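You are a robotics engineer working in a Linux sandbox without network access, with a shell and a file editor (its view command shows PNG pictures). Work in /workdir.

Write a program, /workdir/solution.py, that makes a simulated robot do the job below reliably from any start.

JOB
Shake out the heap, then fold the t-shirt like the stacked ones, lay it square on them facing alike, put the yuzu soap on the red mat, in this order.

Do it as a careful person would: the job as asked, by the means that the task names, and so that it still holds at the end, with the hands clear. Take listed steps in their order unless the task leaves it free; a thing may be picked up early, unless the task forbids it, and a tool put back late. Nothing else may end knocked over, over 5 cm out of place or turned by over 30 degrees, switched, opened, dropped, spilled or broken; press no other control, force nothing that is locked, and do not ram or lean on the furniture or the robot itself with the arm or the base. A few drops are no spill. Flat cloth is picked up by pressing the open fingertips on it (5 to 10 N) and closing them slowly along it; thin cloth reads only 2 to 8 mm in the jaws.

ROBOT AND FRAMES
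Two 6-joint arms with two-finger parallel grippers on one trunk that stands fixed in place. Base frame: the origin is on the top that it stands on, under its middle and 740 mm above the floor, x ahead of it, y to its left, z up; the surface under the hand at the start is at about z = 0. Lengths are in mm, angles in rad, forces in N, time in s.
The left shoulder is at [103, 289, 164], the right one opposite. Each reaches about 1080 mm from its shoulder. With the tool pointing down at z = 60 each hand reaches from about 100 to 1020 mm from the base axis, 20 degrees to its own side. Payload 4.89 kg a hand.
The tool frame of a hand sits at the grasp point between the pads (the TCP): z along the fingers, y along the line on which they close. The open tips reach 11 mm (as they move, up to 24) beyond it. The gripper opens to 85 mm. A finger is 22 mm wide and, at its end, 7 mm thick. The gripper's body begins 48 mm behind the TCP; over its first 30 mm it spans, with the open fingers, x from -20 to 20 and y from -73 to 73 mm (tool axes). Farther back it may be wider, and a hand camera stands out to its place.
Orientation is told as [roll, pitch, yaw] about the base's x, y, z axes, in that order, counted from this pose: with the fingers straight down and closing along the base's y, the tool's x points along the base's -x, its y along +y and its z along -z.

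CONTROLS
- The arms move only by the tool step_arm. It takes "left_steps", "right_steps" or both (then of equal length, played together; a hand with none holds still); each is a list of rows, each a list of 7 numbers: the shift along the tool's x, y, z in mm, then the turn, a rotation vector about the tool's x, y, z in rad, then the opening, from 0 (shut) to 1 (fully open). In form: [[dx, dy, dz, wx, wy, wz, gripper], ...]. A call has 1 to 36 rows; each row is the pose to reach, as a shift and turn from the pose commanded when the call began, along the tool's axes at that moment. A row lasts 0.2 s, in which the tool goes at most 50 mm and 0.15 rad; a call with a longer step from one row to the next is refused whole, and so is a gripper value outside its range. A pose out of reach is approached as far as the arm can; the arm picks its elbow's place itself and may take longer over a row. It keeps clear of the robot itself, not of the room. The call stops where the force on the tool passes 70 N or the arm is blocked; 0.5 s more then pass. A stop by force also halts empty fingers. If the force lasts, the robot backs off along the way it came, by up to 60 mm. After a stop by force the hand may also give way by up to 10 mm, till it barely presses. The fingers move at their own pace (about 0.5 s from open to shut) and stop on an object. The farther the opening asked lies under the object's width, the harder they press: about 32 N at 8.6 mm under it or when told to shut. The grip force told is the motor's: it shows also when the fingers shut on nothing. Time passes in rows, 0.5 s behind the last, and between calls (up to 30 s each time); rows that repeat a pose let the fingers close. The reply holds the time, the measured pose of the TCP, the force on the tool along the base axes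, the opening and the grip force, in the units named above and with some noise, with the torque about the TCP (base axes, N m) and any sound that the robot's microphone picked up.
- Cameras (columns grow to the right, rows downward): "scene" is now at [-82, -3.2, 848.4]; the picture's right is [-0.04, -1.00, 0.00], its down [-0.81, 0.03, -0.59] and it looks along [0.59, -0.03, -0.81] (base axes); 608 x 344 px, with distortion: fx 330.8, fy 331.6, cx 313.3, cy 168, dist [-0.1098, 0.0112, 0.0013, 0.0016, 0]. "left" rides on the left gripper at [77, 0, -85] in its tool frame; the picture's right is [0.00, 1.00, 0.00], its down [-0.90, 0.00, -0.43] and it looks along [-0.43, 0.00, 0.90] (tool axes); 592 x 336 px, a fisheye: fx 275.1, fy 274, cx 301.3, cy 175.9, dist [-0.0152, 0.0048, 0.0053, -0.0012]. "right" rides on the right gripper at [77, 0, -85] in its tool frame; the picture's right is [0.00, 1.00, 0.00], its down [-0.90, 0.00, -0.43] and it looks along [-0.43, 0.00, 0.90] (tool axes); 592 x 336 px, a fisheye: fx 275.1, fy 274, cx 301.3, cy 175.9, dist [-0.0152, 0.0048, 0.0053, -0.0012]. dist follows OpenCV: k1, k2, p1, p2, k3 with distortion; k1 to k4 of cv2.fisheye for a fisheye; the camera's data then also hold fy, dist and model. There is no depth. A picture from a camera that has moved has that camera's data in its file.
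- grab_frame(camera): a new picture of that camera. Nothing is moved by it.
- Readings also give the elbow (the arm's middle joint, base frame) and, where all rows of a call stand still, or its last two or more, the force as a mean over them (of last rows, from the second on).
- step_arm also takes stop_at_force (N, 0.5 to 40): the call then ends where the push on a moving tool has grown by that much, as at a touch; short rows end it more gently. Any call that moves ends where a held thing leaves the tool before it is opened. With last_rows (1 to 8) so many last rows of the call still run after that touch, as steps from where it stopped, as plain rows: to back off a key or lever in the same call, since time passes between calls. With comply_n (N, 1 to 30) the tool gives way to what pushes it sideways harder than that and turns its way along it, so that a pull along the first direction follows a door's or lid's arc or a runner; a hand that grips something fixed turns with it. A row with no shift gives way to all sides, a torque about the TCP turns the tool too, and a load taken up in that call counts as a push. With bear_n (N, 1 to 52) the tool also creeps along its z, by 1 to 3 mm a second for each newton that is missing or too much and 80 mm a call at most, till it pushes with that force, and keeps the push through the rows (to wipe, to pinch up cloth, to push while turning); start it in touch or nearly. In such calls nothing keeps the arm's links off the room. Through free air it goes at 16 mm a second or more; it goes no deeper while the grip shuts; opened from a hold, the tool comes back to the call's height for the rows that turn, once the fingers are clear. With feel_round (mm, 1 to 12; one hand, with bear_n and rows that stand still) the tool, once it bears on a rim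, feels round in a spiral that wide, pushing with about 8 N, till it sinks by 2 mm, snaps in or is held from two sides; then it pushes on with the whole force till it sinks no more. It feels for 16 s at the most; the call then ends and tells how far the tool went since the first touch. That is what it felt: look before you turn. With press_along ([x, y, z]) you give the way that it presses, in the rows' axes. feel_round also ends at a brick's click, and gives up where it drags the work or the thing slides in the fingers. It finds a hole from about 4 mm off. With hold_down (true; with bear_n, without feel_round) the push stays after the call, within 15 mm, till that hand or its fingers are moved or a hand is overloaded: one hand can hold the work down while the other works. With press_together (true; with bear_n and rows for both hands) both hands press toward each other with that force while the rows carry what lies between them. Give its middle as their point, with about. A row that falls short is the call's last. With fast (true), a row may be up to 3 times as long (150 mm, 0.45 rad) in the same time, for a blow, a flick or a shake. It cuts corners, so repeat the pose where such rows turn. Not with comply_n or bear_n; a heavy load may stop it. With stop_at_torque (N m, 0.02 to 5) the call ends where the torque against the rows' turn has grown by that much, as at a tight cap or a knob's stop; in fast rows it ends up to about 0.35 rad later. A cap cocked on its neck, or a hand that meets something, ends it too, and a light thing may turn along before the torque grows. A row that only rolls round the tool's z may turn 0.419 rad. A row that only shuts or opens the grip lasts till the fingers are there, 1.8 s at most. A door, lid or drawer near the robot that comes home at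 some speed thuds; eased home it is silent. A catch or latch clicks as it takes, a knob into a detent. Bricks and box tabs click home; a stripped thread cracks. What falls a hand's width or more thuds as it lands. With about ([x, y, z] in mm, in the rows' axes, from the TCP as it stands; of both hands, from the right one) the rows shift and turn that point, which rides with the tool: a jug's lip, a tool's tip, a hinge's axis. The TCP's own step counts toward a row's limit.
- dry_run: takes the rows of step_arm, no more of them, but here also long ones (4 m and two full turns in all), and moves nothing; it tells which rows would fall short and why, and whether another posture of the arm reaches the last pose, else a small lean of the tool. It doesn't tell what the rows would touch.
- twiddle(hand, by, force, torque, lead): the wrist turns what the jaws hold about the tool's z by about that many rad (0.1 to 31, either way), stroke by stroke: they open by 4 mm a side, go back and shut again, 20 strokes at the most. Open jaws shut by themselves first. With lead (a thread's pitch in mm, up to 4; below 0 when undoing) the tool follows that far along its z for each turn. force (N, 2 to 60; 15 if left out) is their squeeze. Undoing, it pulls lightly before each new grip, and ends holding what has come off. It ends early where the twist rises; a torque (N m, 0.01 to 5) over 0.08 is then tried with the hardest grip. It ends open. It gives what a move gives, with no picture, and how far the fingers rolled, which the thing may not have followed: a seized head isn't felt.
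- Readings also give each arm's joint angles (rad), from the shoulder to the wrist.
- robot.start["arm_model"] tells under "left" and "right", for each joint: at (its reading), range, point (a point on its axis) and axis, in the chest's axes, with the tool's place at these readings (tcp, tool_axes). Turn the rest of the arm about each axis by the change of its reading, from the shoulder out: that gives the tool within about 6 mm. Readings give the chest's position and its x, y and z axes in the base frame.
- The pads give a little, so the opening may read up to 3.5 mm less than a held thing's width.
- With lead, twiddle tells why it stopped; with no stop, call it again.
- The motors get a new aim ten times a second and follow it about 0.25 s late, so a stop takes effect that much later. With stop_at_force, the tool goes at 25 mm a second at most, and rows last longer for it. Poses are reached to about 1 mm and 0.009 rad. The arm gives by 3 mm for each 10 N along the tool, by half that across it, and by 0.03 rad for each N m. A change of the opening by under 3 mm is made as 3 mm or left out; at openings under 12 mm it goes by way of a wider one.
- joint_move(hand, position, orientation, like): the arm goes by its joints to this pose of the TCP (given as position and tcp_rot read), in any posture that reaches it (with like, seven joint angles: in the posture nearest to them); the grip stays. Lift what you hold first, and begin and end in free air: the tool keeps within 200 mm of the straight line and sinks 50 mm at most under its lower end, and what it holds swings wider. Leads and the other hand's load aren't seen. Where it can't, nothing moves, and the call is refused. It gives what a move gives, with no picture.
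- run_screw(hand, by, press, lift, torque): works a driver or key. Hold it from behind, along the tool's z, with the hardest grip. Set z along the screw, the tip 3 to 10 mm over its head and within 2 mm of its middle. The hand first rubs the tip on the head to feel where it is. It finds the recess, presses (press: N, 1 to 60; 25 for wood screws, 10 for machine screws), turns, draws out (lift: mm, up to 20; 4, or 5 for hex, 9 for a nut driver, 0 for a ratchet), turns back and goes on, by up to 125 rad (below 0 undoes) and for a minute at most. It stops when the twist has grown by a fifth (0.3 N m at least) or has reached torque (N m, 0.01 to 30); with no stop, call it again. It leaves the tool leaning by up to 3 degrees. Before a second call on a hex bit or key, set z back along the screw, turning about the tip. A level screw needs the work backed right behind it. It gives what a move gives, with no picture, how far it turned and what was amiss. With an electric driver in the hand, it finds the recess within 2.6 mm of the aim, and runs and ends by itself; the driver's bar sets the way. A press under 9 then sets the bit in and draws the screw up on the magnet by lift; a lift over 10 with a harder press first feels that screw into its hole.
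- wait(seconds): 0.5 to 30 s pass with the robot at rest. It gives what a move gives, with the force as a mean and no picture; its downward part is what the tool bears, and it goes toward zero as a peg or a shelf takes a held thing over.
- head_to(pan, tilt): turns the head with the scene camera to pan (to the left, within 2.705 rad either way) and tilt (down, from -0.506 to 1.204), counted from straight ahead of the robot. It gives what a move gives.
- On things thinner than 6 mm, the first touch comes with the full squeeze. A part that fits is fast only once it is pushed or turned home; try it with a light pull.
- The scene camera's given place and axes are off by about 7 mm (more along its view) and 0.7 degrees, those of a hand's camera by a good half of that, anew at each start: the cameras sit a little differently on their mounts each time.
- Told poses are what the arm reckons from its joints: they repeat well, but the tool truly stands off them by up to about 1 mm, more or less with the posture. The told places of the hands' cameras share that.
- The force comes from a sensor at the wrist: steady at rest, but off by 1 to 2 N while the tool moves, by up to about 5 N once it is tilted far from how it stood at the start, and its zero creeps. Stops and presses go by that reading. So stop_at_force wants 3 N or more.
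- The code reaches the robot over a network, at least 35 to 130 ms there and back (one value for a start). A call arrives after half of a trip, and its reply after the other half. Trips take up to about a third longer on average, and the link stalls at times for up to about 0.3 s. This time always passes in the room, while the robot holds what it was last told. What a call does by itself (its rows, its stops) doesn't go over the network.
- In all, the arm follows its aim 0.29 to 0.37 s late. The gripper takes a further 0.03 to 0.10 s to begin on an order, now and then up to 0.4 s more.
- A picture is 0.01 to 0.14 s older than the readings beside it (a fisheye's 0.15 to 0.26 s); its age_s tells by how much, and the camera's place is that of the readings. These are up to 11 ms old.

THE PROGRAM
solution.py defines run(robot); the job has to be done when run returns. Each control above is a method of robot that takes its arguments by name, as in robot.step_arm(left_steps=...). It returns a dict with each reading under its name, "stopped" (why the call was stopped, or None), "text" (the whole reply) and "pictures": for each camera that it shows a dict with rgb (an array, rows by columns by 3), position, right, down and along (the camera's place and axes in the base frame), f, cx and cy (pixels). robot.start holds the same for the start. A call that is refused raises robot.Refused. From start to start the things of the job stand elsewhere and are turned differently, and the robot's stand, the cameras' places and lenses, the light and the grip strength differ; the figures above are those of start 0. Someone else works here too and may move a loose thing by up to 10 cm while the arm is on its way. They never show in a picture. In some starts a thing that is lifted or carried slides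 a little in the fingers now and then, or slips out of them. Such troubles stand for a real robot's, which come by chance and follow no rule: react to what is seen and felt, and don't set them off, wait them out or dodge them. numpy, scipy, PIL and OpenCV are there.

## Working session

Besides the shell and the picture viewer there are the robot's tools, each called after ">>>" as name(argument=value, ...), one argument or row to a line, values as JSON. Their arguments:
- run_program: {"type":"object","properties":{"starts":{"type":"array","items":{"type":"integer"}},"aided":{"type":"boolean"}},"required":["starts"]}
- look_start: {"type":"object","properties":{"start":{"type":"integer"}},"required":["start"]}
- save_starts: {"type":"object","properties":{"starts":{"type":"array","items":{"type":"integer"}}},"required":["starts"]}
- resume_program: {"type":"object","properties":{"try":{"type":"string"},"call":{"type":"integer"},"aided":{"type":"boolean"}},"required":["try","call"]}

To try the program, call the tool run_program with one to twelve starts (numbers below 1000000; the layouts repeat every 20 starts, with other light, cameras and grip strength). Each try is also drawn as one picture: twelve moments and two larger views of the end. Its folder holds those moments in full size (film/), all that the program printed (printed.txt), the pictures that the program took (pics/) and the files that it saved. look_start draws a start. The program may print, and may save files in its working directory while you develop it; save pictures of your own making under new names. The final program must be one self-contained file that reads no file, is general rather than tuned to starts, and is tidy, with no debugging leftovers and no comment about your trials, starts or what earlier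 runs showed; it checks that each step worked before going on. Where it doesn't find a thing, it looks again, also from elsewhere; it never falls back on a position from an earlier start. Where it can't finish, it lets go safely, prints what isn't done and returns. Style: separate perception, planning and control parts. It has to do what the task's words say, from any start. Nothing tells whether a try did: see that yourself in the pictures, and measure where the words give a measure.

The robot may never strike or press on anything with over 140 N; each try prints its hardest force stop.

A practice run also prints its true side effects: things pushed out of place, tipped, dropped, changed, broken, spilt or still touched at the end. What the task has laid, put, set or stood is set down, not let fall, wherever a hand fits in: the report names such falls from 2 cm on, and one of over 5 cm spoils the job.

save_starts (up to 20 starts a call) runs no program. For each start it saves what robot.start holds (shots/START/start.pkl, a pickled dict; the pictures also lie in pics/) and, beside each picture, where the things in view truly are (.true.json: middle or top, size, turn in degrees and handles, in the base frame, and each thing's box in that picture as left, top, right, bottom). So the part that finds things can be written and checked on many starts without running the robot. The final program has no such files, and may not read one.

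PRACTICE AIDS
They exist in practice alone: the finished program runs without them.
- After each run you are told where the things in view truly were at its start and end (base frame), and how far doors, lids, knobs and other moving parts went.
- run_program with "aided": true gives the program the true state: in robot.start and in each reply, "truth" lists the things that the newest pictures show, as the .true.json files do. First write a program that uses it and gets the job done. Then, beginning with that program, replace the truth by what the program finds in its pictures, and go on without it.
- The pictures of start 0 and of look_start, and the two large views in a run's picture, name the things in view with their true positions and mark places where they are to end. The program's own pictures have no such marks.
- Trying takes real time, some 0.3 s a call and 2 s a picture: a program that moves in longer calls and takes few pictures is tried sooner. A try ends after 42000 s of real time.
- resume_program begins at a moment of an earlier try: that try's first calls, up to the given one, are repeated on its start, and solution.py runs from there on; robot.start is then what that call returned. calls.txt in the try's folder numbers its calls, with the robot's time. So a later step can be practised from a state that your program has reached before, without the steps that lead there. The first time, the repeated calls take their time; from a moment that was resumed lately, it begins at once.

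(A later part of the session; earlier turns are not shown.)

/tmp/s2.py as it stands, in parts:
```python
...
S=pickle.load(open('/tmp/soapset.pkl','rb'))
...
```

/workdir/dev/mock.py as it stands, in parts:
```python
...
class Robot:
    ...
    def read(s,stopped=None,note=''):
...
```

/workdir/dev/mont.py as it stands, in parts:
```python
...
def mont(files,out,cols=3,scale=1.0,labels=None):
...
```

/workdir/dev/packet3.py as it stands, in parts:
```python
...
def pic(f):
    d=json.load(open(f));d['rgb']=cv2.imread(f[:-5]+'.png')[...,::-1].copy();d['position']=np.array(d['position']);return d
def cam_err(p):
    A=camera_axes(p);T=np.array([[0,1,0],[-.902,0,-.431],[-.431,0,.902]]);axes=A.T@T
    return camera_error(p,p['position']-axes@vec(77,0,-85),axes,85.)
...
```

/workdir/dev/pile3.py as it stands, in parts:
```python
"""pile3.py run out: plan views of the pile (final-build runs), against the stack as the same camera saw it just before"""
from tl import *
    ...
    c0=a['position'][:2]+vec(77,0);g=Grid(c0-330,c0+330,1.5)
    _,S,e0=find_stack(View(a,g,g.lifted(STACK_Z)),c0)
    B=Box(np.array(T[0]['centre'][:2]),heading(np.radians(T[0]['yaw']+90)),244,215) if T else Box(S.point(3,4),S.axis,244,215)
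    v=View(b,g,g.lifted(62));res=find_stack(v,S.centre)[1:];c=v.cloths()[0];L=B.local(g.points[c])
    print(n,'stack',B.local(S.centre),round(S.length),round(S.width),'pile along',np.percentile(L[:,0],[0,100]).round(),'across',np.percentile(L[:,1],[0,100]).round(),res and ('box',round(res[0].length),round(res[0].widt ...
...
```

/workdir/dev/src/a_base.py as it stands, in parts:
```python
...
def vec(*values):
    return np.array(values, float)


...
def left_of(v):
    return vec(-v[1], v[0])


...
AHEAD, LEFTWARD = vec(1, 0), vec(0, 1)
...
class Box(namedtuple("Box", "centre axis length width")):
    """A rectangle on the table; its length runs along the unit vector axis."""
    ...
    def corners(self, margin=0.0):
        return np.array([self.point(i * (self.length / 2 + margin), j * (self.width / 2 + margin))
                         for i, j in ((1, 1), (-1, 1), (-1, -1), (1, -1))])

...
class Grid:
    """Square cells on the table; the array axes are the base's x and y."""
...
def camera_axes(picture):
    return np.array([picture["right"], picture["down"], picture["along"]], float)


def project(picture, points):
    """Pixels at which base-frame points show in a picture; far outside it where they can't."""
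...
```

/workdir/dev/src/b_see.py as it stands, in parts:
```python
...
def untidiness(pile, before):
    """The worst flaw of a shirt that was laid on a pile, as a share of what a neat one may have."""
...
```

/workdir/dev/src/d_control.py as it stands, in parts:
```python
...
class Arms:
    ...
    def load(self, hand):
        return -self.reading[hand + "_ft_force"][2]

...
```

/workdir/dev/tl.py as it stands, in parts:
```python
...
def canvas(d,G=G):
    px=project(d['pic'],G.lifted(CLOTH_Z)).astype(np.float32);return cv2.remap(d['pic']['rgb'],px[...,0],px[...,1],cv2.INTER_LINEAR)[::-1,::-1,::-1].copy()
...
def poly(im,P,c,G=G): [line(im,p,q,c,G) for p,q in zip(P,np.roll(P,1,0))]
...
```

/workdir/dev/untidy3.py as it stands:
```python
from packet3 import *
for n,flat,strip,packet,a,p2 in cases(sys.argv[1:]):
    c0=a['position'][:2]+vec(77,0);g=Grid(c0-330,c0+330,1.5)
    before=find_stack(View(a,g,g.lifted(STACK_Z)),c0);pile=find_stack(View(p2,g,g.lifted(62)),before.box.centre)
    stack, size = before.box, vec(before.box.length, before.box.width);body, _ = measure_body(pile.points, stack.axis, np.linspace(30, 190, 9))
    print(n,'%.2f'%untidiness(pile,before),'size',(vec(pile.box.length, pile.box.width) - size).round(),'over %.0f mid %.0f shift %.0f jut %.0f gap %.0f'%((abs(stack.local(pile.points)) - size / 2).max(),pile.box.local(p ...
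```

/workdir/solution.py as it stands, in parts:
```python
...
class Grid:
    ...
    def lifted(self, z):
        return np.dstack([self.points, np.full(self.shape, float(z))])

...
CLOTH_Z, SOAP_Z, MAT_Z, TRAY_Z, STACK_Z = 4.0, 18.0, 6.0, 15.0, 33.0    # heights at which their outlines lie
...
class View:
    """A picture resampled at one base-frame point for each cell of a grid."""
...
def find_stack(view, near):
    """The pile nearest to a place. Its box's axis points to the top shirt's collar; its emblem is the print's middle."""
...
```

>>> run_program(
  starts=[132,133,134,135,136,137,138,139,144,145,148,151],
)

```text
start 132: the program ran to its end; ended at 217 s after 125 calls; force stops 0; side effects: none; picture: runs/028_start132/film.png
truly, at the start (base frame, mm): blue t-shirt middle [431.0, 156.0, 37.0], its own corners (two of the hem, then the upper outer ends) [[429.0, 82.0, 3.0], [409.0, 167.0, 20.0], [531.0, 174.0, 1.0], [356.0, 98.0, 1.0]], the middle of its top edge [475.0, 250.0, 3.0], 17% lying open; yuzu soap middle [519.0, 498.0, 12.0], turned -82.0 degrees; red mat top [551.0, -467.0, 6.0], turned -74.0 degrees; folded blue t-shirt middle [493.0, -296.0, 36.0], turned -72.0 degrees; folded blue t-shirt middle [507.0, -294.0, 15.0], turned -75.0 degrees
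truly, at the end (base frame, mm): blue t-shirt middle [484.0, -293.0, 60.0], its own corners (two of the hem, then the upper outer ends) [[577.0, -211.0, 51.0], [602.0, -303.0, 57.0], [511.0, -249.0, 60.0], [525.0, -314.0, 60.0]], the middle of its top edge [603.0, -276.0, 54.0], 26% lying open; yuzu soap middle [548.0, -464.0, 19.0], turned 17.0 degrees; red mat top [551.0, -467.0, 6.0], turned -74.0 degrees; black guest tray middle [516.0, -349.0, 10.0], turned -74.0 degrees; folded blue t-shirt middle [493.0, -296.0, 36.0], turned -72.0 degrees; folded blue t-shirt middle [507.0, -294.0, 15.0], turned -75.0 degrees

start 133: the program ran to its end; ended at 269 s after 162 calls; force stops 0; side effects: none; picture: runs/028_start133/film.png
truly, at the start (base frame, mm): blue t-shirt middle [414.0, 176.0, 37.0], its own corners (two of the hem, then the upper outer ends) [[415.0, 250.0, 3.0], [437.0, 166.0, 20.0], [315.0, 156.0, 1.0], [488.0, 235.0, 1.0]], the middle of its top edge [372.0, 81.0, 3.0], 16% lying open; yuzu soap middle [529.0, 387.0, 12.0], turned -66.0 degrees; red mat top [456.0, -441.0, 6.0], turned -93.0 degrees; folded blue t-shirt middle [459.0, -261.0, 36.0], turned -92.0 degrees; folded blue t-shirt middle [469.0, -274.0, 15.0], turned -95.0 degrees
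truly, at the end (base frame, mm): blue t-shirt middle [440.0, -259.0, 60.0], its own corners (two of the hem, then the upper outer ends) [[549.0, -225.0, 65.0], [538.0, -310.0, 59.0], [458.0, -233.0, 51.0], [423.0, -259.0, 66.0]], the middle of its top edge [564.0, -254.0, 55.0], 28% lying open; yuzu soap middle [454.0, -444.0, 19.0], turned 176.0 degrees; red mat top [456.0, -441.0, 6.0], turned -93.0 degrees; black guest tray middle [463.0, -319.0, 10.0], turned -93.0 degrees; folded blue t-shirt middle [459.0, -261.0, 36.0], turned -92.0 degrees; folded blue t-shirt middle [469.0, -274.0, 15.0], turned -95.0 degrees

start 134: the program ran to its end; ended at 528 s after 270 calls; force stops 0; side effects: none; picture: runs/028_start134/film.png
truly, at the start (base frame, mm): blue t-shirt middle [446.0, 82.0, 35.0], its own corners (two of the hem, then the upper outer ends) [[508.0, 100.0, 1.0], [452.0, 59.0, 1.0], [343.0, 106.0, 2.0], [426.0, 124.0, 1.0]], the middle of its top edge [433.0, 105.0, 77.0], 17% lying open; yuzu soap middle [564.0, 404.0, 12.0], turned -82.0 degrees
truly, at the end (base frame, mm): blue t-shirt middle [375.0, -453.0, 59.0], its own corners (two of the hem, then the upper outer ends) [[490.0, -469.0, 60.0], [457.0, -551.0, 59.0], [379.0, -556.0, 56.0], [441.0, -400.0, 55.0]], the middle of its top edge [484.0, -484.0, 58.0], 28% lying open; yuzu soap middle [312.0, -615.0, 19.0], turned 153.0 degrees; red mat top [314.0, -619.0, 6.0], turned -116.0 degrees; black guest tray middle [367.0, -508.0, 10.0], turned -116.0 degrees

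start 135: the program ran to its end; ended at 621 s after 325 calls; force stops 0; side effects: none; picture: runs/028_start135/film.png
truly, at the start (base frame, mm): blue t-shirt middle [436.0, 109.0, 35.0], its own corners (two of the hem, then the upper outer ends) [[375.0, 86.0, 1.0], [427.0, 132.0, 1.0], [541.0, 95.0, 2.0], [459.0, 69.0, 1.0]], the middle of its top edge [451.0, 87.0, 77.0], 17% lying open; yuzu soap middle [564.0, 309.0, 12.0], turned -111.0 degrees; red mat top [495.0, -503.0, 6.0], turned -96.0 degrees; folded blue t-shirt middle [506.0, -323.0, 36.0], turned -94.0 degrees; folded blue t-shirt middle [514.0, -334.0, 15.0], turned -97.0 degrees; black guest tray middle [507.0, -381.0, 10.0], turned -96.0 degrees
truly, at the end (base frame, mm): blue t-shirt middle [504.0, -322.0, 58.0], its own corners (two of the hem, then the upper outer ends) [[616.0, -286.0, 55.0], [614.0, -385.0, 56.0], [515.0, -397.0, 61.0], [552.0, -262.0, 58.0]], the middle of its top edge [624.0, -323.0, 51.0], 29% lying open; yuzu soap middle [498.0, -504.0, 19.0], turned -5.0 degrees; red mat top [495.0, -503.0, 6.0], turned -96.0 degrees; black guest tray middle [507.0, -381.0, 10.0], turned -96.0 degrees; folded blue t-shirt middle [506.0, -323.0, 36.0], turned -94.0 degrees; folded blue t-shirt middle [515.0, -334.0, 15.0], turned -97.0 degrees

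start 136: the program ran to its end; ended at 360 s after 184 calls; force stops 0; side effects: none; picture: runs/028_start136/film.png
truly, at the start (base frame, mm): blue t-shirt middle [451.0, 122.0, 37.0], its own corners (two of the hem, then the upper outer ends) [[457.0, 195.0, 3.0], [472.0, 110.0, 20.0], [350.0, 109.0, 1.0], [529.0, 175.0, 1.0]], the middle of its top edge [401.0, 31.0, 3.0], 16% lying open; yuzu soap middle [613.0, 391.0, 12.0], turned -84.0 degrees; red mat top [520.0, -523.0, 6.0], turned -70.0 degrees
truly, at the end (base frame, mm): blue t-shirt middle [441.0, -353.0, 58.0], its own corners (two of the hem, then the upper outer ends) [[528.0, -265.0, 57.0], [555.0, -359.0, 61.0], [470.0, -353.0, 62.0], [446.0, -364.0, 61.0]], the middle of its top edge [560.0, -317.0, 52.0], 29% lying open; yuzu soap middle [521.0, -523.0, 19.0], turned -159.0 degrees; red mat top [520.0, -523.0, 6.0], turned -70.0 degrees; black guest tray middle [478.0, -407.0, 10.0], turned -70.0 degrees; folded blue t-shirt middle [452.0, -355.0, 36.0], turned -69.0 degrees; folded blue t-shirt middle [465.0, -356.0, 15.0], turned -72.0 degrees

start 137: the program ran to its end; ended at 287 s after 157 calls; force stops 0; side effects: none; picture: runs/028_start137/film.png
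truly, at the start (base frame, mm): blue t-shirt middle [428.0, 148.0, 37.0], its own corners (two of the hem, then the upper outer ends) [[426.0, 74.0, 3.0], [406.0, 159.0, 20.0], [528.0, 166.0, 1.0], [353.0, 91.0, 1.0]], the middle of its top edge [473.0, 242.0, 3.0], 17% lying open; yuzu soap middle [688.0, 464.0, 12.0], turned -124.0 degrees; red mat top [525.0, -473.0, 6.0], turned -71.0 degrees; folded blue t-shirt middle [461.0, -305.0, 36.0], turned -70.0 degrees; folded blue t-shirt middle [474.0, -302.0, 15.0], turned -73.0 degrees
truly, at the end (base frame, mm): blue t-shirt middle [458.0, -313.0, 58.0], its own corners (two of the hem, then the upper outer ends) [[537.0, -222.0, 55.0], [575.0, -309.0, 56.0], [538.0, -372.0, 55.0], [452.0, -226.0, 58.0]], the middle of its top edge [557.0, -256.0, 51.0], 28% lying open; yuzu soap middle [530.0, -474.0, 19.0], turned 19.0 degrees; red mat top [525.0, -473.0, 6.0], turned -71.0 degrees; black guest tray middle [486.0, -357.0, 10.0], turned -71.0 degrees; folded blue t-shirt middle [461.0, -305.0, 36.0], turned -70.0 degrees; folded blue t-shirt middle [475.0, -302.0, 15.0], turned -73.0 degrees

start 138: the program ran to its end; ended at 351 s after 186 calls; force stops 0; side effects: none; picture: runs/028_start138/film.png
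truly, at the start (base frame, mm): blue t-shirt middle [431.0, 128.0, 37.0], its own corners (two of the hem, then the upper outer ends) [[426.0, 55.0, 3.0], [410.0, 141.0, 20.0], [532.0, 142.0, 1.0], [353.0, 75.0, 1.0]], the middle of its top edge [481.0, 220.0, 3.0], 17% lying open; yuzu soap middle [651.0, 272.0, 12.0], turned -111.0 degrees; red mat top [466.0, -503.0, 6.0], turned -84.0 degrees; folded blue t-shirt middle [441.0, -324.0, 36.0], turned -83.0 degrees; folded blue t-shirt middle [455.0, -325.0, 15.0], turned -86.0 degrees; black guest tray middle [453.0, -381.0, 10.0], turned -84.0 degrees
truly, at the end (base frame, mm): blue t-shirt middle [425.0, -326.0, 60.0], its own corners (two of the hem, then the upper outer ends) [[523.0, -267.0, 55.0], [542.0, -346.0, 61.0], [451.0, -377.0, 61.0], [454.0, -244.0, 63.0]], the middle of its top edge [540.0, -317.0, 54.0], 27% lying open; yuzu soap middle [463.0, -503.0, 19.0], turned 6.0 degrees; red mat top [466.0, -503.0, 6.0], turned -84.0 degrees; black guest tray middle [454.0, -381.0, 10.0], turned -84.0 degrees; folded blue t-shirt middle [441.0, -324.0, 36.0], turned -83.0 degrees; folded blue t-shirt middle [455.0, -325.0, 15.0], turned -86.0 degrees

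start 139: the program ran to its end; ended at 932 s after 477 calls; force stops 0; side effects: none; picture: runs/028_start139/film.png
truly, at the start (base frame, mm): blue t-shirt middle [410.0, 113.0, 35.0], its own corners (two of the hem, then the upper outer ends) [[351.0, 88.0, 1.0], [400.0, 135.0, 1.0], [516.0, 103.0, 2.0], [435.0, 74.0, 1.0]], the middle of its top edge [426.0, 92.0, 77.0], 17% lying open; yuzu soap middle [620.0, 321.0, 12.0], turned -113.0 degrees; red mat top [536.0, -522.0, 6.0], turned -67.0 degrees; folded blue t-shirt middle [458.0, -359.0, 36.0], turned -66.0 degrees; folded blue t-shirt middle [471.0, -360.0, 15.0], turned -68.0 degrees; black guest tray middle [487.0, -409.0, 10.0], turned -67.0 degrees
truly, at the end (base frame, mm): blue t-shirt middle [447.0, -365.0, 60.0], its own corners (two of the hem, then the upper outer ends) [[528.0, -283.0, 59.0], [565.0, -379.0, 61.0], [513.0, -412.0, 58.0], [434.0, -321.0, 60.0]], the middle of its top edge [549.0, -309.0, 54.0], 28% lying open; yuzu soap middle [537.0, -521.0, 19.0], turned 24.0 degrees; red mat top [536.0, -521.0, 6.0], turned -67.0 degrees; black guest tray middle [487.0, -408.0, 10.0], turned -67.0 degrees; folded blue t-shirt middle [458.0, -359.0, 36.0], turned -66.0 degrees; folded blue t-shirt middle [471.0, -360.0, 15.0], turned -68.0 degrees

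start 144: the program ran to its end; ended at 327 s after 180 calls; force stops 0; side effects: none; picture: runs/028_start144/film.png
truly, at the start (base frame, mm): blue t-shirt middle [479.0, 107.0, 37.0], its own corners (two of the hem, then the upper outer ends) [[490.0, 180.0, 3.0], [499.0, 93.0, 20.0], [377.0, 102.0, 1.0], [561.0, 154.0, 1.0]], the middle of its top edge [423.0, 20.0, 3.0], 16% lying open; yuzu soap middle [659.0, 296.0, 12.0], turned -72.0 degrees; red mat top [426.0, -498.0, 6.0], turned -112.0 degrees; folded blue t-shirt middle [486.0, -328.0, 36.0], turned -110.0 degrees; folded blue t-shirt middle [492.0, -342.0, 15.0], turned -113.0 degrees; black guest tray middle [471.0, -384.0, 10.0], turned -112.0 degrees
truly, at the end (base frame, mm): blue t-shirt middle [484.0, -327.0, 58.0], its own corners (two of the hem, then the upper outer ends) [[606.0, -324.0, 63.0], [571.0, -417.0, 62.0], [487.0, -318.0, 67.0], [532.0, -294.0, 61.0]], the middle of its top edge [598.0, -362.0, 54.0], 28% lying open; yuzu soap middle [427.0, -499.0, 19.0], turned 158.0 degrees; red mat top [426.0, -498.0, 6.0], turned -112.0 degrees; black guest tray middle [471.0, -384.0, 10.0], turned -112.0 degrees; folded blue t-shirt middle [486.0, -328.0, 36.0], turned -110.0 degrees; folded blue t-shirt middle [492.0, -342.0, 15.0], turned -113.0 degrees

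start 145: the program ran to its end; ended at 317 s after 171 calls; force stops 0; side effects: none; picture: runs/028_start145/film.png
truly, at the start (base frame, mm): blue t-shirt middle [466.0, 144.0, 37.0], its own corners (two of the hem, then the upper outer ends) [[472.0, 217.0, 3.0], [487.0, 131.0, 20.0], [365.0, 131.0, 1.0], [544.0, 197.0, 1.0]], the middle of its top edge [416.0, 53.0, 3.0], 16% lying open; yuzu soap middle [606.0, 447.0, 12.0], turned -102.0 degrees; red mat top [507.0, -486.0, 6.0], turned -76.0 degrees; folded blue t-shirt middle [457.0, -312.0, 36.0], turned -75.0 degrees; folded blue t-shirt middle [471.0, -311.0, 15.0], turned -78.0 degrees
truly, at the end (base frame, mm): blue t-shirt middle [446.0, -311.0, 59.0], its own corners (two of the hem, then the upper outer ends) [[541.0, -243.0, 64.0], [560.0, -327.0, 54.0], [455.0, -306.0, 56.0], [426.0, -311.0, 56.0]], the middle of its top edge [562.0, -274.0, 55.0], 29% lying open; yuzu soap middle [507.0, -488.0, 19.0], turned 14.0 degrees; red mat top [507.0, -486.0, 6.0], turned -76.0 degrees; black guest tray middle [478.0, -366.0, 10.0], turned -76.0 degrees; folded blue t-shirt middle [457.0, -312.0, 36.0], turned -75.0 degrees; folded blue t-shirt middle [471.0, -311.0, 15.0], turned -78.0 degrees

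start 148: the program ran to its end; ended at 674 s after 330 calls; force stops 0; side effects: none; picture: runs/028_start148/film.png
truly, at the start (base frame, mm): blue t-shirt middle [399.0, 155.0, 37.0], its own corners (two of the hem, then the upper outer ends) [[397.0, 82.0, 3.0], [377.0, 166.0, 20.0], [499.0, 174.0, 1.0], [324.0, 98.0, 1.0]], the middle of its top edge [444.0, 249.0, 3.0], 17% lying open; yuzu soap middle [619.0, 490.0, 12.0], turned -106.0 degrees; red mat top [544.0, -523.0, 6.0], turned -65.0 degrees; folded blue t-shirt middle [460.0, -364.0, 36.0], turned -63.0 degrees; folded blue t-shirt middle [473.0, -365.0, 15.0], turned -66.0 degrees
truly, at the end (base frame, mm): blue t-shirt middle [452.0, -369.0, 59.0], its own corners (two of the hem, then the upper outer ends) [[540.0, -281.0, 58.0], [562.0, -364.0, 57.0], [482.0, -338.0, 62.0], [480.0, -397.0, 56.0]], the middle of its top edge [560.0, -320.0, 48.0], 28% lying open; yuzu soap middle [541.0, -524.0, 19.0], turned 25.0 degrees; red mat top [544.0, -523.0, 6.0], turned -65.0 degrees; black guest tray middle [491.0, -412.0, 10.0], turned -65.0 degrees; folded blue t-shirt middle [460.0, -364.0, 36.0], turned -63.0 degrees; folded blue t-shirt middle [473.0, -365.0, 15.0], turned -66.0 degrees

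start 151: the program ran to its end; ended at 289 s after 168 calls; force stops 0; side effects: none; picture: runs/028_start151/film.png
truly, at the start (base frame, mm): blue t-shirt middle [384.0, 138.0, 35.0], its own corners (two of the hem, then the upper outer ends) [[326.0, 109.0, 1.0], [373.0, 160.0, 1.0], [490.0, 136.0, 2.0], [411.0, 101.0, 1.0]], the middle of its top edge [401.0, 118.0, 77.0], 17% lying open; yuzu soap middle [511.0, 541.0, 12.0], turned -98.0 degrees; red mat top [477.0, -473.0, 6.0], turned -89.0 degrees; folded blue t-shirt middle [467.0, -293.0, 36.0], turned -88.0 degrees; folded blue t-shirt middle [477.0, -303.0, 15.0], turned -91.0 degrees; black guest tray middle [475.0, -350.0, 10.0], turned -89.0 degrees
truly, at the end (base frame, mm): blue t-shirt middle [455.0, -295.0, 59.0], its own corners (two of the hem, then the upper outer ends) [[570.0, -252.0, 51.0], [567.0, -325.0, 59.0], [490.0, -303.0, 53.0], [477.0, -342.0, 60.0]], the middle of its top edge [574.0, -296.0, 57.0], 26% lying open; yuzu soap middle [474.0, -470.0, 19.0], turned 0.0 degrees; red mat top [477.0, -473.0, 6.0], turned -89.0 degrees; black guest tray middle [475.0, -350.0, 10.0], turned -89.0 degrees; folded blue t-shirt middle [467.0, -293.0, 36.0], turned -88.0 degrees; folded blue t-shirt middle [477.0, -303.0, 15.0], turned -91.0 degrees
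```

```bash
cd /workdir; for d in runs/028_*; do echo $d $(wc -c < $d/printed.txt); cat $d/printed.txt; done; cmp solution.py runs/028_start132/solution.py && echo same; cd dev; python3 - <<'EOF'
t=open('pile3.py').read()
t=t.replace("S,e0=find_stack(View(a,g,g.lifted(STACK_Z)),c0)","_,S,e0=find_stack(View(a,g,g.lifted(STACK_Z)),c0)").replace("res=find_stack(v,S.centre);","res=find_stack(v,S.centre)[1:];")
open('pile3.py','w').write(t)
EOF
python3 pile3.py 028 /tmp/pile28.png; python3 untidy3.py 028
```

```text
runs/028_start132 0
runs/028_start133 0
runs/028_start134 0
runs/028_start135 0
runs/028_start136 0
runs/028_start137 0
runs/028_start138 0
runs/028_start139 0
runs/028_start144 0
runs/028_start145 0
runs/028_start148 0
runs/028_start151 0
same
132 stack [-3.4 -1.2] 238 218 pile along [-122.  112.] across [-103.  112.] ('box', 235, 213, -1, 'print', [-33.0, 0.0], [-37.0, 7.0]) corners [100. 108.] [-116.  107.] [-105.  -81.] [ 99. -95.]
133 stack [-2.6 -3.2] 239 216 pile along [-132.  111.] across [-118.  112.] ('box', 243, 225, 2, 'print', [-45.0, -3.0], [-36.0, 5.0]) corners [95. 99.] [-125.  104.] [-117. -111.] [ 96. -97.]
134 stack [-3. -4.] 237 218 pile along [-126.  113.] across [-119.  104.] ('box', 239, 223, 0, 'print', [-35.0, 2.0], [-36.0, 5.0]) corners [90. 97.] [-118.  103.] [-118. -115.] [ 103. -109.]
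135 stack [-0.7 -4.1] 240 219 pile along [-118.  123.] across [-116.  107.] ('box', 241, 223, 0, 'print', [-16.0, 5.0], [-34.0, 5.0]) corners [112. 100.] [-112.  105.] [-110. -111.] [ 110. -102.]
136 stack [ 0.  -1.8] 238 217 pile along [-121.  124.] across [-112.  121.] ('box', 245, 233, 1, 'print', [-28.0, -2.0], [-34.0, 5.0]) corners [104. 106.] [-109.  117.] [-113. -110.] [105. -97.]
137 stack [-0.4 -4.3] 239 216 pile along [-125.  127.] across [-128.  104.] ('box', 247, 231, 5, 'print', [-23.0, -11.0], [-34.0, 4.0]) corners [ 91. 101.] [-110.  101.] [-105. -127.] [118. -97.]
138 stack [-6.  -3.8] 239 217 pile along [-132.  108.] across [-115.  108.] ('box', 238, 223, -1, 'print', [-40.0, -11.0], [-39.0, 5.0]) corners [ 87. 101.] [-119.  102.] [-127. -111.] [ 94. -96.]
139 stack [-3.9 -3.9] 238 217 pile along [-132.  110.] across [-120.  106.] ('box', 238, 225, 2, 'print', [-30.0, 3.0], [-37.0, 4.0]) corners [ 93. 103.] [-130.  101.] [-111. -115.] [103. -92.]
144 stack [ 0.5 -2.1] 237 217 pile along [-116.  134.] across [-115.  108.] ('box', 250, 223, 0, 'print', [-18.0, 2.0], [-33.0, 6.0]) corners [122.  99.] [-114.  106.] [-105. -111.] [ 107. -106.]
145 stack [-3.4 -3.8] 239 216 pile along [-125.  120.] across [-114.  113.] ('box', 245, 228, 0, 'print', [-35.0, 9.0], [-36.0, 5.0]) corners [106. 100.] [-122.  103.] [-120. -110.] [ 100. -104.]
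148 stack [-2.4 -1.2] 237 216 pile along [-121.  117.] across [-110.  112.] ('box', 238, 223, 0, 'print', [-35.0, 3.0], [-35.0, 7.0]) corners [112.  90.] [-115.  110.] [-111. -107.] [  93. -102.]
151 stack [-3.6 -0.2] 237 215 pile along [-125.  108.] across [-102.  109.] ('box', 232, 209, -1, 'print', [-38.0, 5.0], [-37.0, 8.0]) corners [94. 94.] [-121.  106.] [-118.  -98.] [101. -89.]
132 0.39 size [-4. -5.] over 4 mid -4 shift 8 jut 6 gap 4 turn -3
133 0.44 size [4. 9.] over 11 mid 0 shift 12 jut 2 gap 6 turn 3
134 0.41 size [2. 5.] over 7 mid 10 shift 3 jut 3 gap 2 turn 1
135 0.49 size [1. 4.] over 4 mid 9 shift 18 jut 2 gap -4 turn -0
136 0.64 size [ 6. 16.] over 15 mid -7 shift 9 jut 6 gap -4 turn -1
137 0.60 size [ 7. 15.] over 14 mid -6 shift 19 jut 9 gap -7 turn 2
138 0.41 size [-1.  6.] over 7 mid -6 shift 15 jut 4 gap 5 turn 0
139 0.40 size [0. 8.] over 7 mid 9 shift 7 jut 5 gap 6 turn 1
144 0.60 size [13.  6.] over 15 mid 5 shift 15 jut 6 gap -15 turn 1
145 0.48 size [ 6. 12.] over 10 mid 10 shift 5 jut 3 gap -3 turn -1
148 0.32 size [1. 7.] over 5 mid 3 shift 4 jut 5 gap -1 turn -1
151 0.47 size [-5. -6.] over 2 mid 2 shift 3 jut 3 gap 7 turn -1
```

View /tmp/pile28.png

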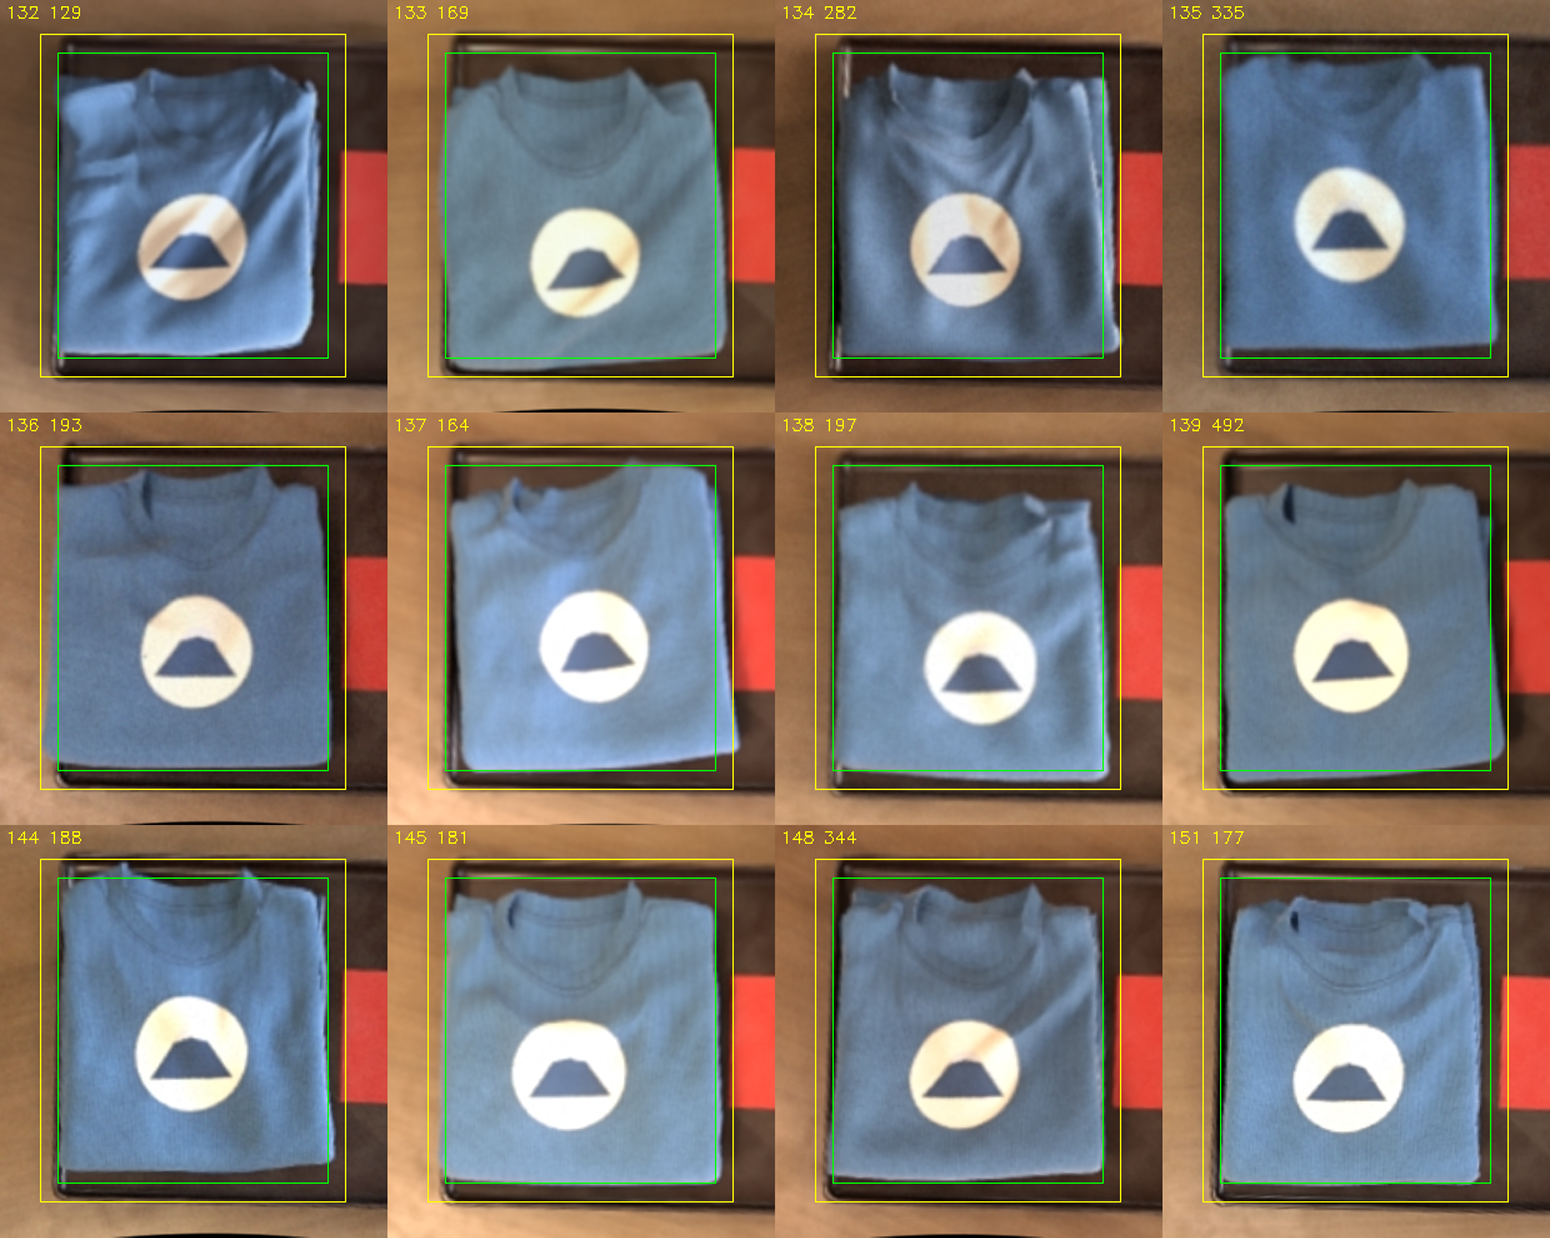

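View /workdir/runs/028_start139/film.png

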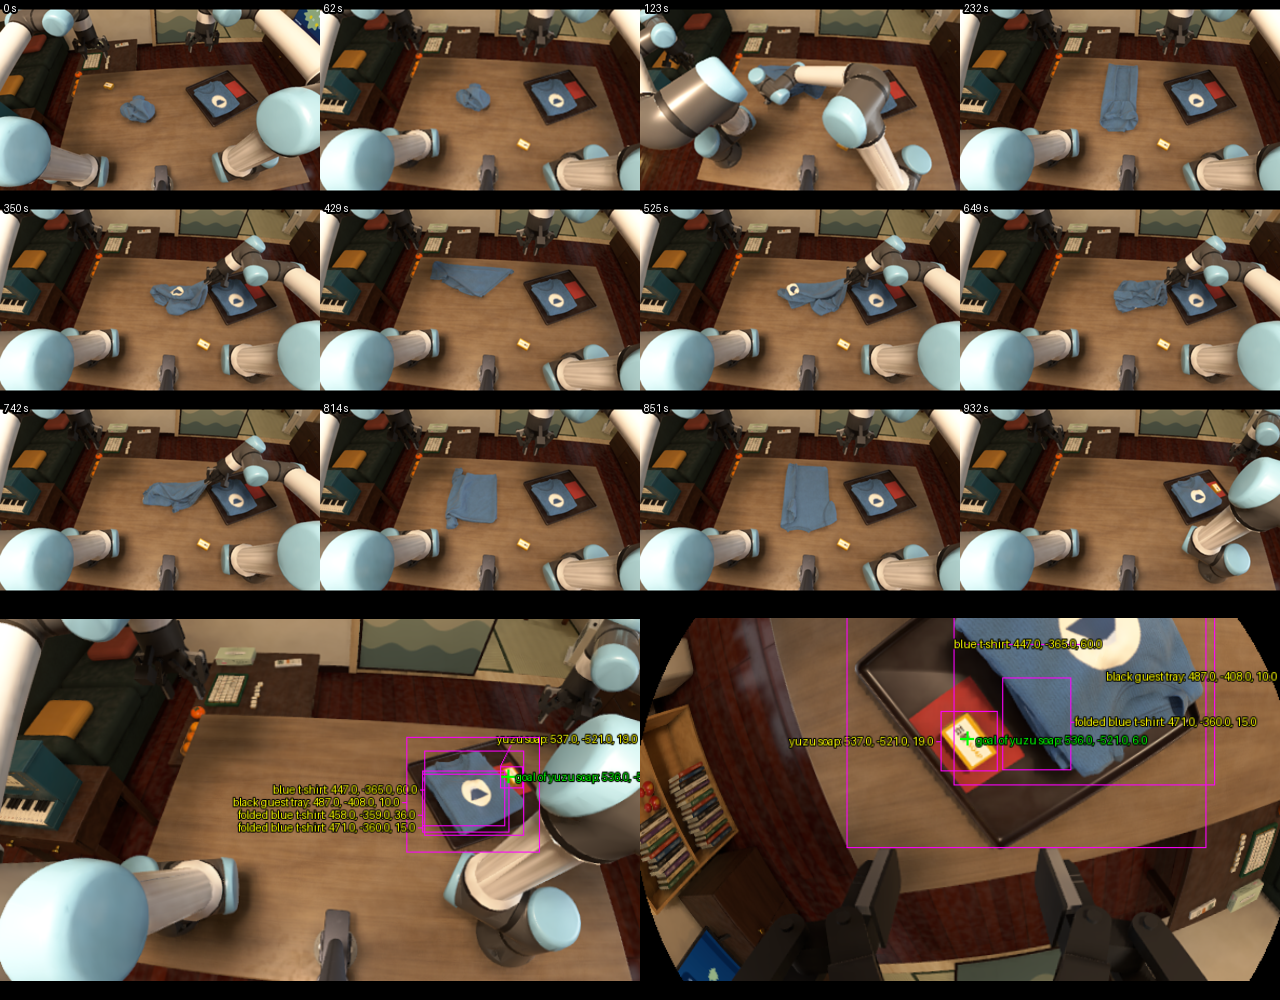

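```bash
cd /workdir/dev; cat > redo3.py <<'EOF'
"""redo3.py run out: every look at the stack in final-build runs; and how long the soap steps took"""
from packet3 import *
ims=[];labs=[]
for r in sorted(glob.glob('/workdir/runs/'+sys.argv[1]+'_start*')):
    n=r.split('start')[1];rs=sorted(glob.glob(r+'/pics/*_right.json'));err=cam_err(pic(rs[0]))
    al=sorted(glob.glob(r+'/pics/*.json'))[3:];P={f:json.load(open(f))['position'] for f in al}
    times=[float(l.split()[1]) for l in open(r+'/calls.txt') if 'grab_frame' in l];T=dict(zip(al,times))
    hi=[f for f in al if 'right' in f and P[f][2]>430 and P[f][1]<-200]
    sc=[f for f in al if 'scene' in f]
    park=[f for f in al if 'left' in f and sc[2]<f<sc[3]];fin=[f for f in al if f>hi[-1]]
    print(n,len(al)==len(times),'park pics',len(park),'till',T[sc[3]],'| stack looks at',[T[f] for f in hi],'| mat pics',len(fin))
    if len(hi)>3:
        before=None
        for f in hi[1:]:
            p=pic(f);p['position']=p['position']+err@camera_axes(p);c0=p['position'][:2]+vec(77,0);g=Grid(c0-330,c0+330,1.5)
            before=before or find_stack(View(p,g,g.lifted(STACK_Z)),c0);B=before.box;pl=find_stack(View(p,g,g.lifted(62)),c0)
            G2=Grid((-165,-155),(165,155),1.);Q=B.centre+G2.points[...,:1]*B.axis+G2.points[...,1:]*left_of(B.axis)
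            px=project(p,np.dstack([Q,np.full(G2.shape,62.)])).astype(np.float32);im=cv2.remap(p['rgb'],px[...,0],px[...,1],cv2.INTER_LINEAR)[::-1,::-1,::-1].copy()
            U=Box(vec(0,0),AHEAD,244,215);poly(im,U.corners(),(0,255,0),G2)
            ims.append(im);labs.append('%s t=%.0f u=%.2f'%(n,T[f],untidiness(pl,before) if pl else 9))
mont(ims,sys.argv[2],4,1,labs)
EOF
python3 redo3.py 028 /tmp/redo28.png
cat > scenes3.py <<'EOF'
from packet3 import *
r=f'/workdir/runs/{sys.argv[1]}';al=sorted(glob.glob(r+'/pics/*.json'))[3:];T=dict(zip(al,[float(l.split()[1]) for l in open(r+'/calls.txt') if 'grab_frame' in l]))
G2=Grid((130,-300),(830,550),4.)
fs=[f for f in al if 'scene' in f and float(sys.argv[3])<T[f]<float(sys.argv[4])]
mont([canvas(dict(pic=pic(f)),G2) for f in fs],sys.argv[2],7,1,['%s t=%.0f'%(os.path.basename(f)[:3],T[f]) for f in fs])
EOF
python3 scenes3.py 028_start139 /tmp/s139.png 0 1000
```

```text
132 True park pics 4 till 33.7 | stack looks at [5.0, 168.8, 192.9] | mat pics 6
133 True park pics 10 till 61.6 | stack looks at [6.5, 220.8, 244.6] | mat pics 6
134 True park pics 4 till 36.7 | stack looks at [7.6, 197.5, 222.8, 474.6, 501.6] | mat pics 6
135 True park pics 4 till 36.8 | stack looks at [7.0, 239.8, 263.4, 572.6, 596.5] | mat pics 6
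136 True park pics 4 till 35.2 | stack looks at [5.4, 307.8, 332.9] | mat pics 6
137 True park pics 4 till 34.8 | stack looks at [5.6, 239.5, 263.1] | mat pics 6
138 True park pics 4 till 33.9 | stack looks at [6.3, 300.4, 325.4] | mat pics 6
139 True park pics 10 till 62.5 | stack looks at [0.2, 6.6, 251.6, 277.3, 884.4, 908.3] | mat pics 6
144 True park pics 5 till 34.6 | stack looks at [5.3, 279.1, 302.8] | mat pics 6
145 True park pics 4 till 36.0 | stack looks at [6.6, 270.3, 293.6] | mat pics 6
148 True park pics 4 till 36.2 | stack looks at [5.4, 239.7, 621.5, 646.5] | mat pics 6
151 True park pics 11 till 66.3 | stack looks at [6.1, 241.8, 265.3] | mat pics 6
```

View /tmp/redo28.png

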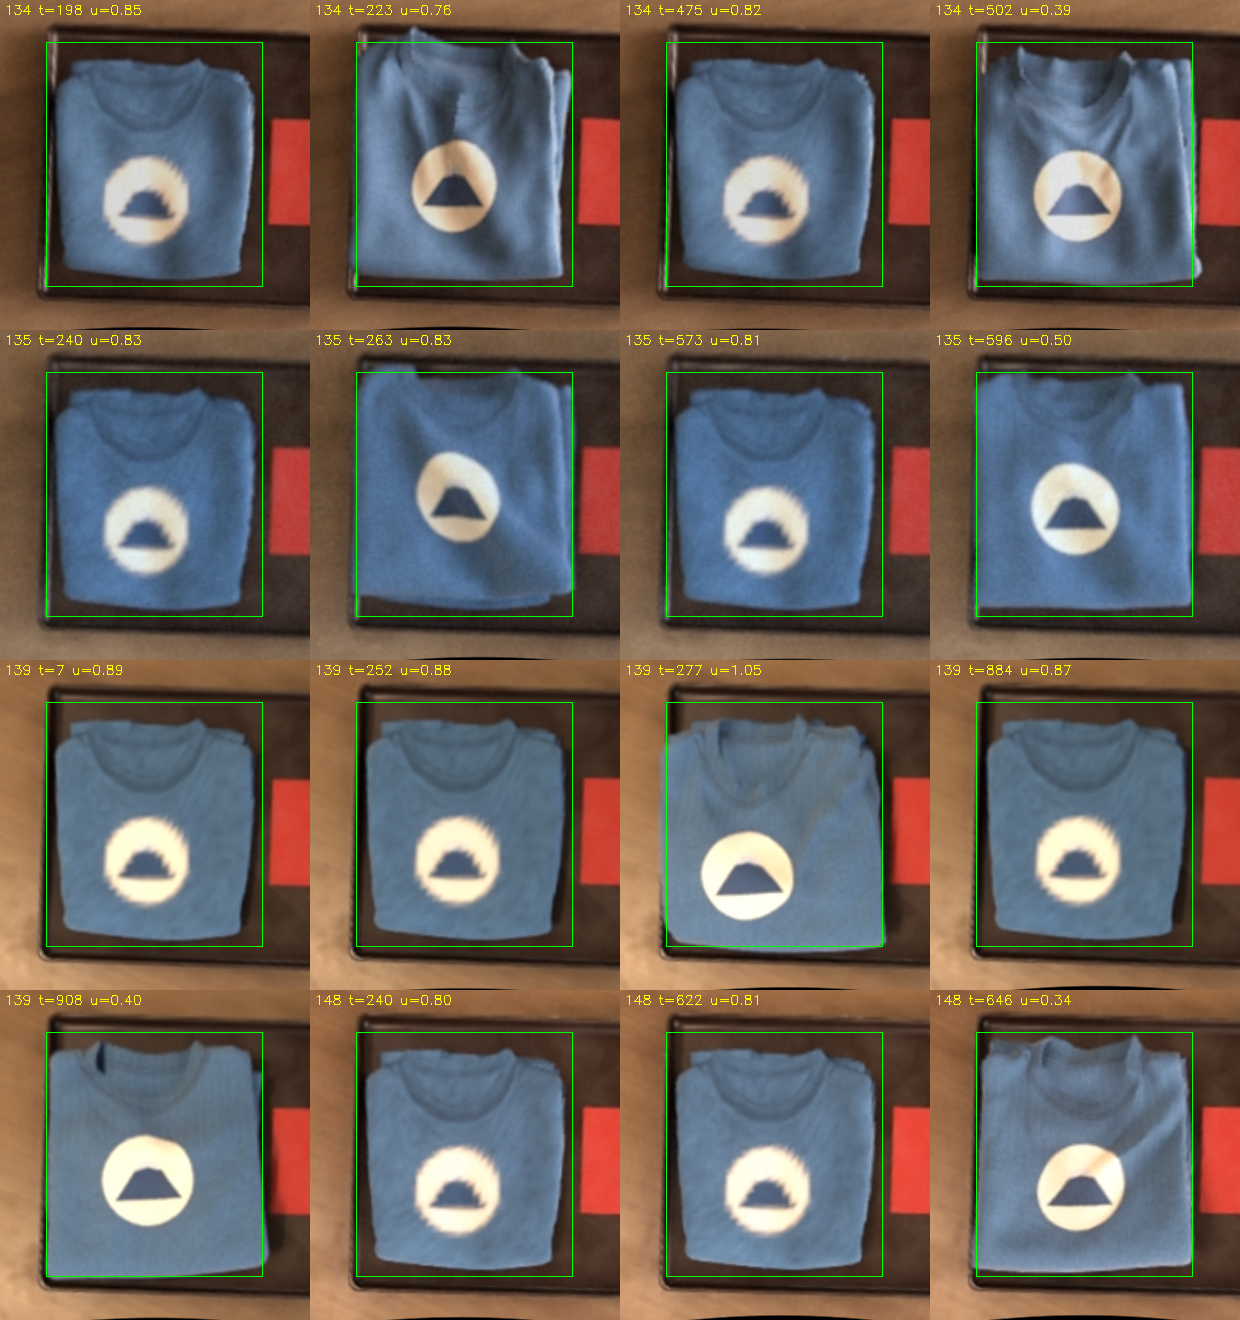

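View /tmp/s139.png

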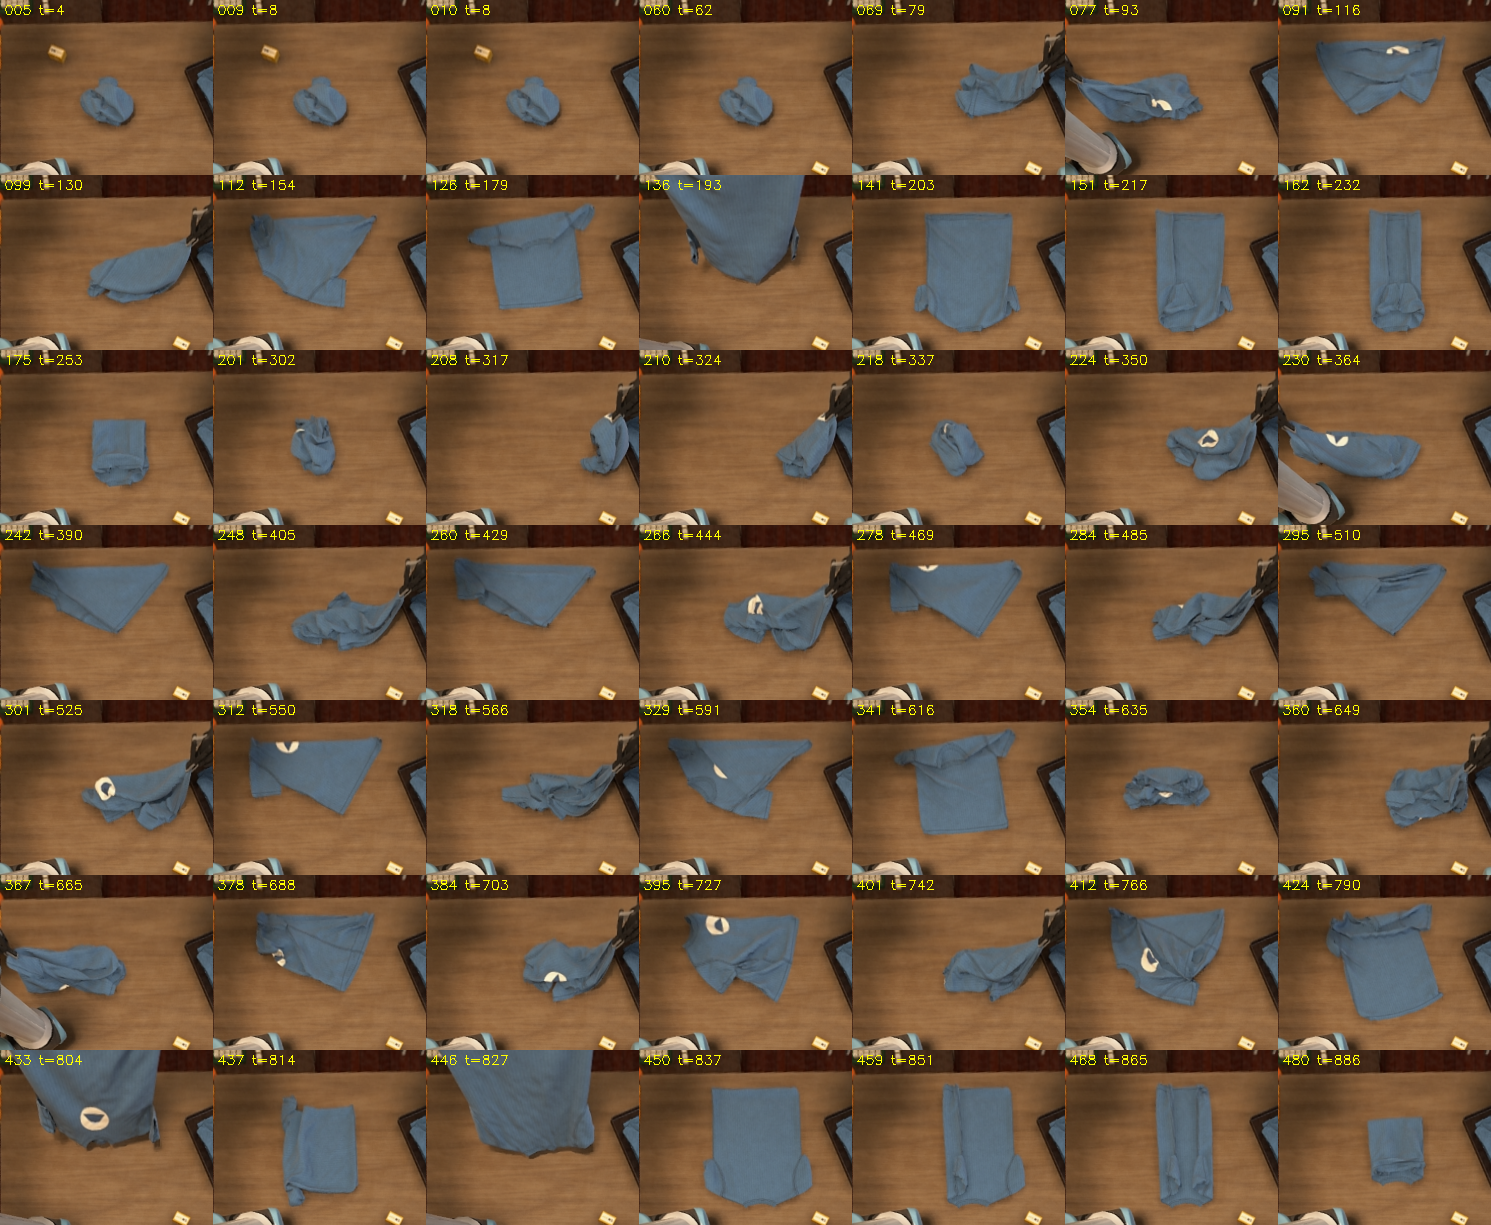

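```bash
cd /workdir/dev; cat > seq3.py <<'EOF'
"""seq3.py out scale cols run:t0:t1 ..."""
from packet3 import *
ims=[];labs=[]
for a in sys.argv[4:]:
    r,t0,t1=a.split(':');r='/workdir/runs/'+r;al=sorted(f for f in glob.glob(r+'/pics/*.json') if not os.path.basename(f).startswith('000'))
    T=dict(zip(al,[float(l.split()[1]) for l in open(r+'/calls.txt') if 'grab_frame' in l]))
    for f in al:
        if float(t0)<T[f]<float(t1): ims.append(f[:-5]+'.png');labs.append('%s t=%.0f %s'%(r.split('start')[1],T[f],np.round(json.load(open(f))['position'])))
mont(ims,sys.argv[1],int(sys.argv[3]),float(sys.argv[2]),labs)
EOF
python3 seq3.py /tmp/park.png 0.53 5 028_start133:9:61 028_start139:9:62 028_start151:9:66; python3 seq3.py /tmp/p148.png 0.65 4 028_start148:215:300; sed -n 9,62p ../runs/028_start133/calls.txt | awk '{printf "%s:%s:%s ", $1,$2,substr($4,1,4)}'
```

```text
9:8.0:grab 10:8.1:grab 11:9.9:step 12:10.0:grab 13:12.4:step 14:12.4:grab 15:13.8:step 16:13.8:grab 17:15.2:step 18:17.0:step 19:18.5:step 20:19.9:step 21:22.4:step 22:24.0:step 23:25.5:step 24:25.6:grab 25:27.3:step 26:27.4:grab 27:28.8:step 28:28.8:grab 29:30.2:step 30:32.0:step 31:33.4:step 32:34.7:step 33:39.0:step 34:40.6:step 35:42.3:step 36:42.4:grab 37:44.1:step 38:44.2:grab 39:45.5:step 40:45.6:grab 41:46.9:step 42:48.8:step 43:50.3:step 44:51.6:step 45:53.5:step 46:55.7:step 47:57.4:step 48:59.3:step 49:59.4:grab 50:61.6:step 51:61.6:grab 52:64.2:step 53:64.3:grab 54:66.0:step 55:68.7:step 56:70.4:step 57:78.3:step 58:78.3:grab 59:80.5:step 60:80.6:grab 61:82.3:step 62:85.2:step 
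```

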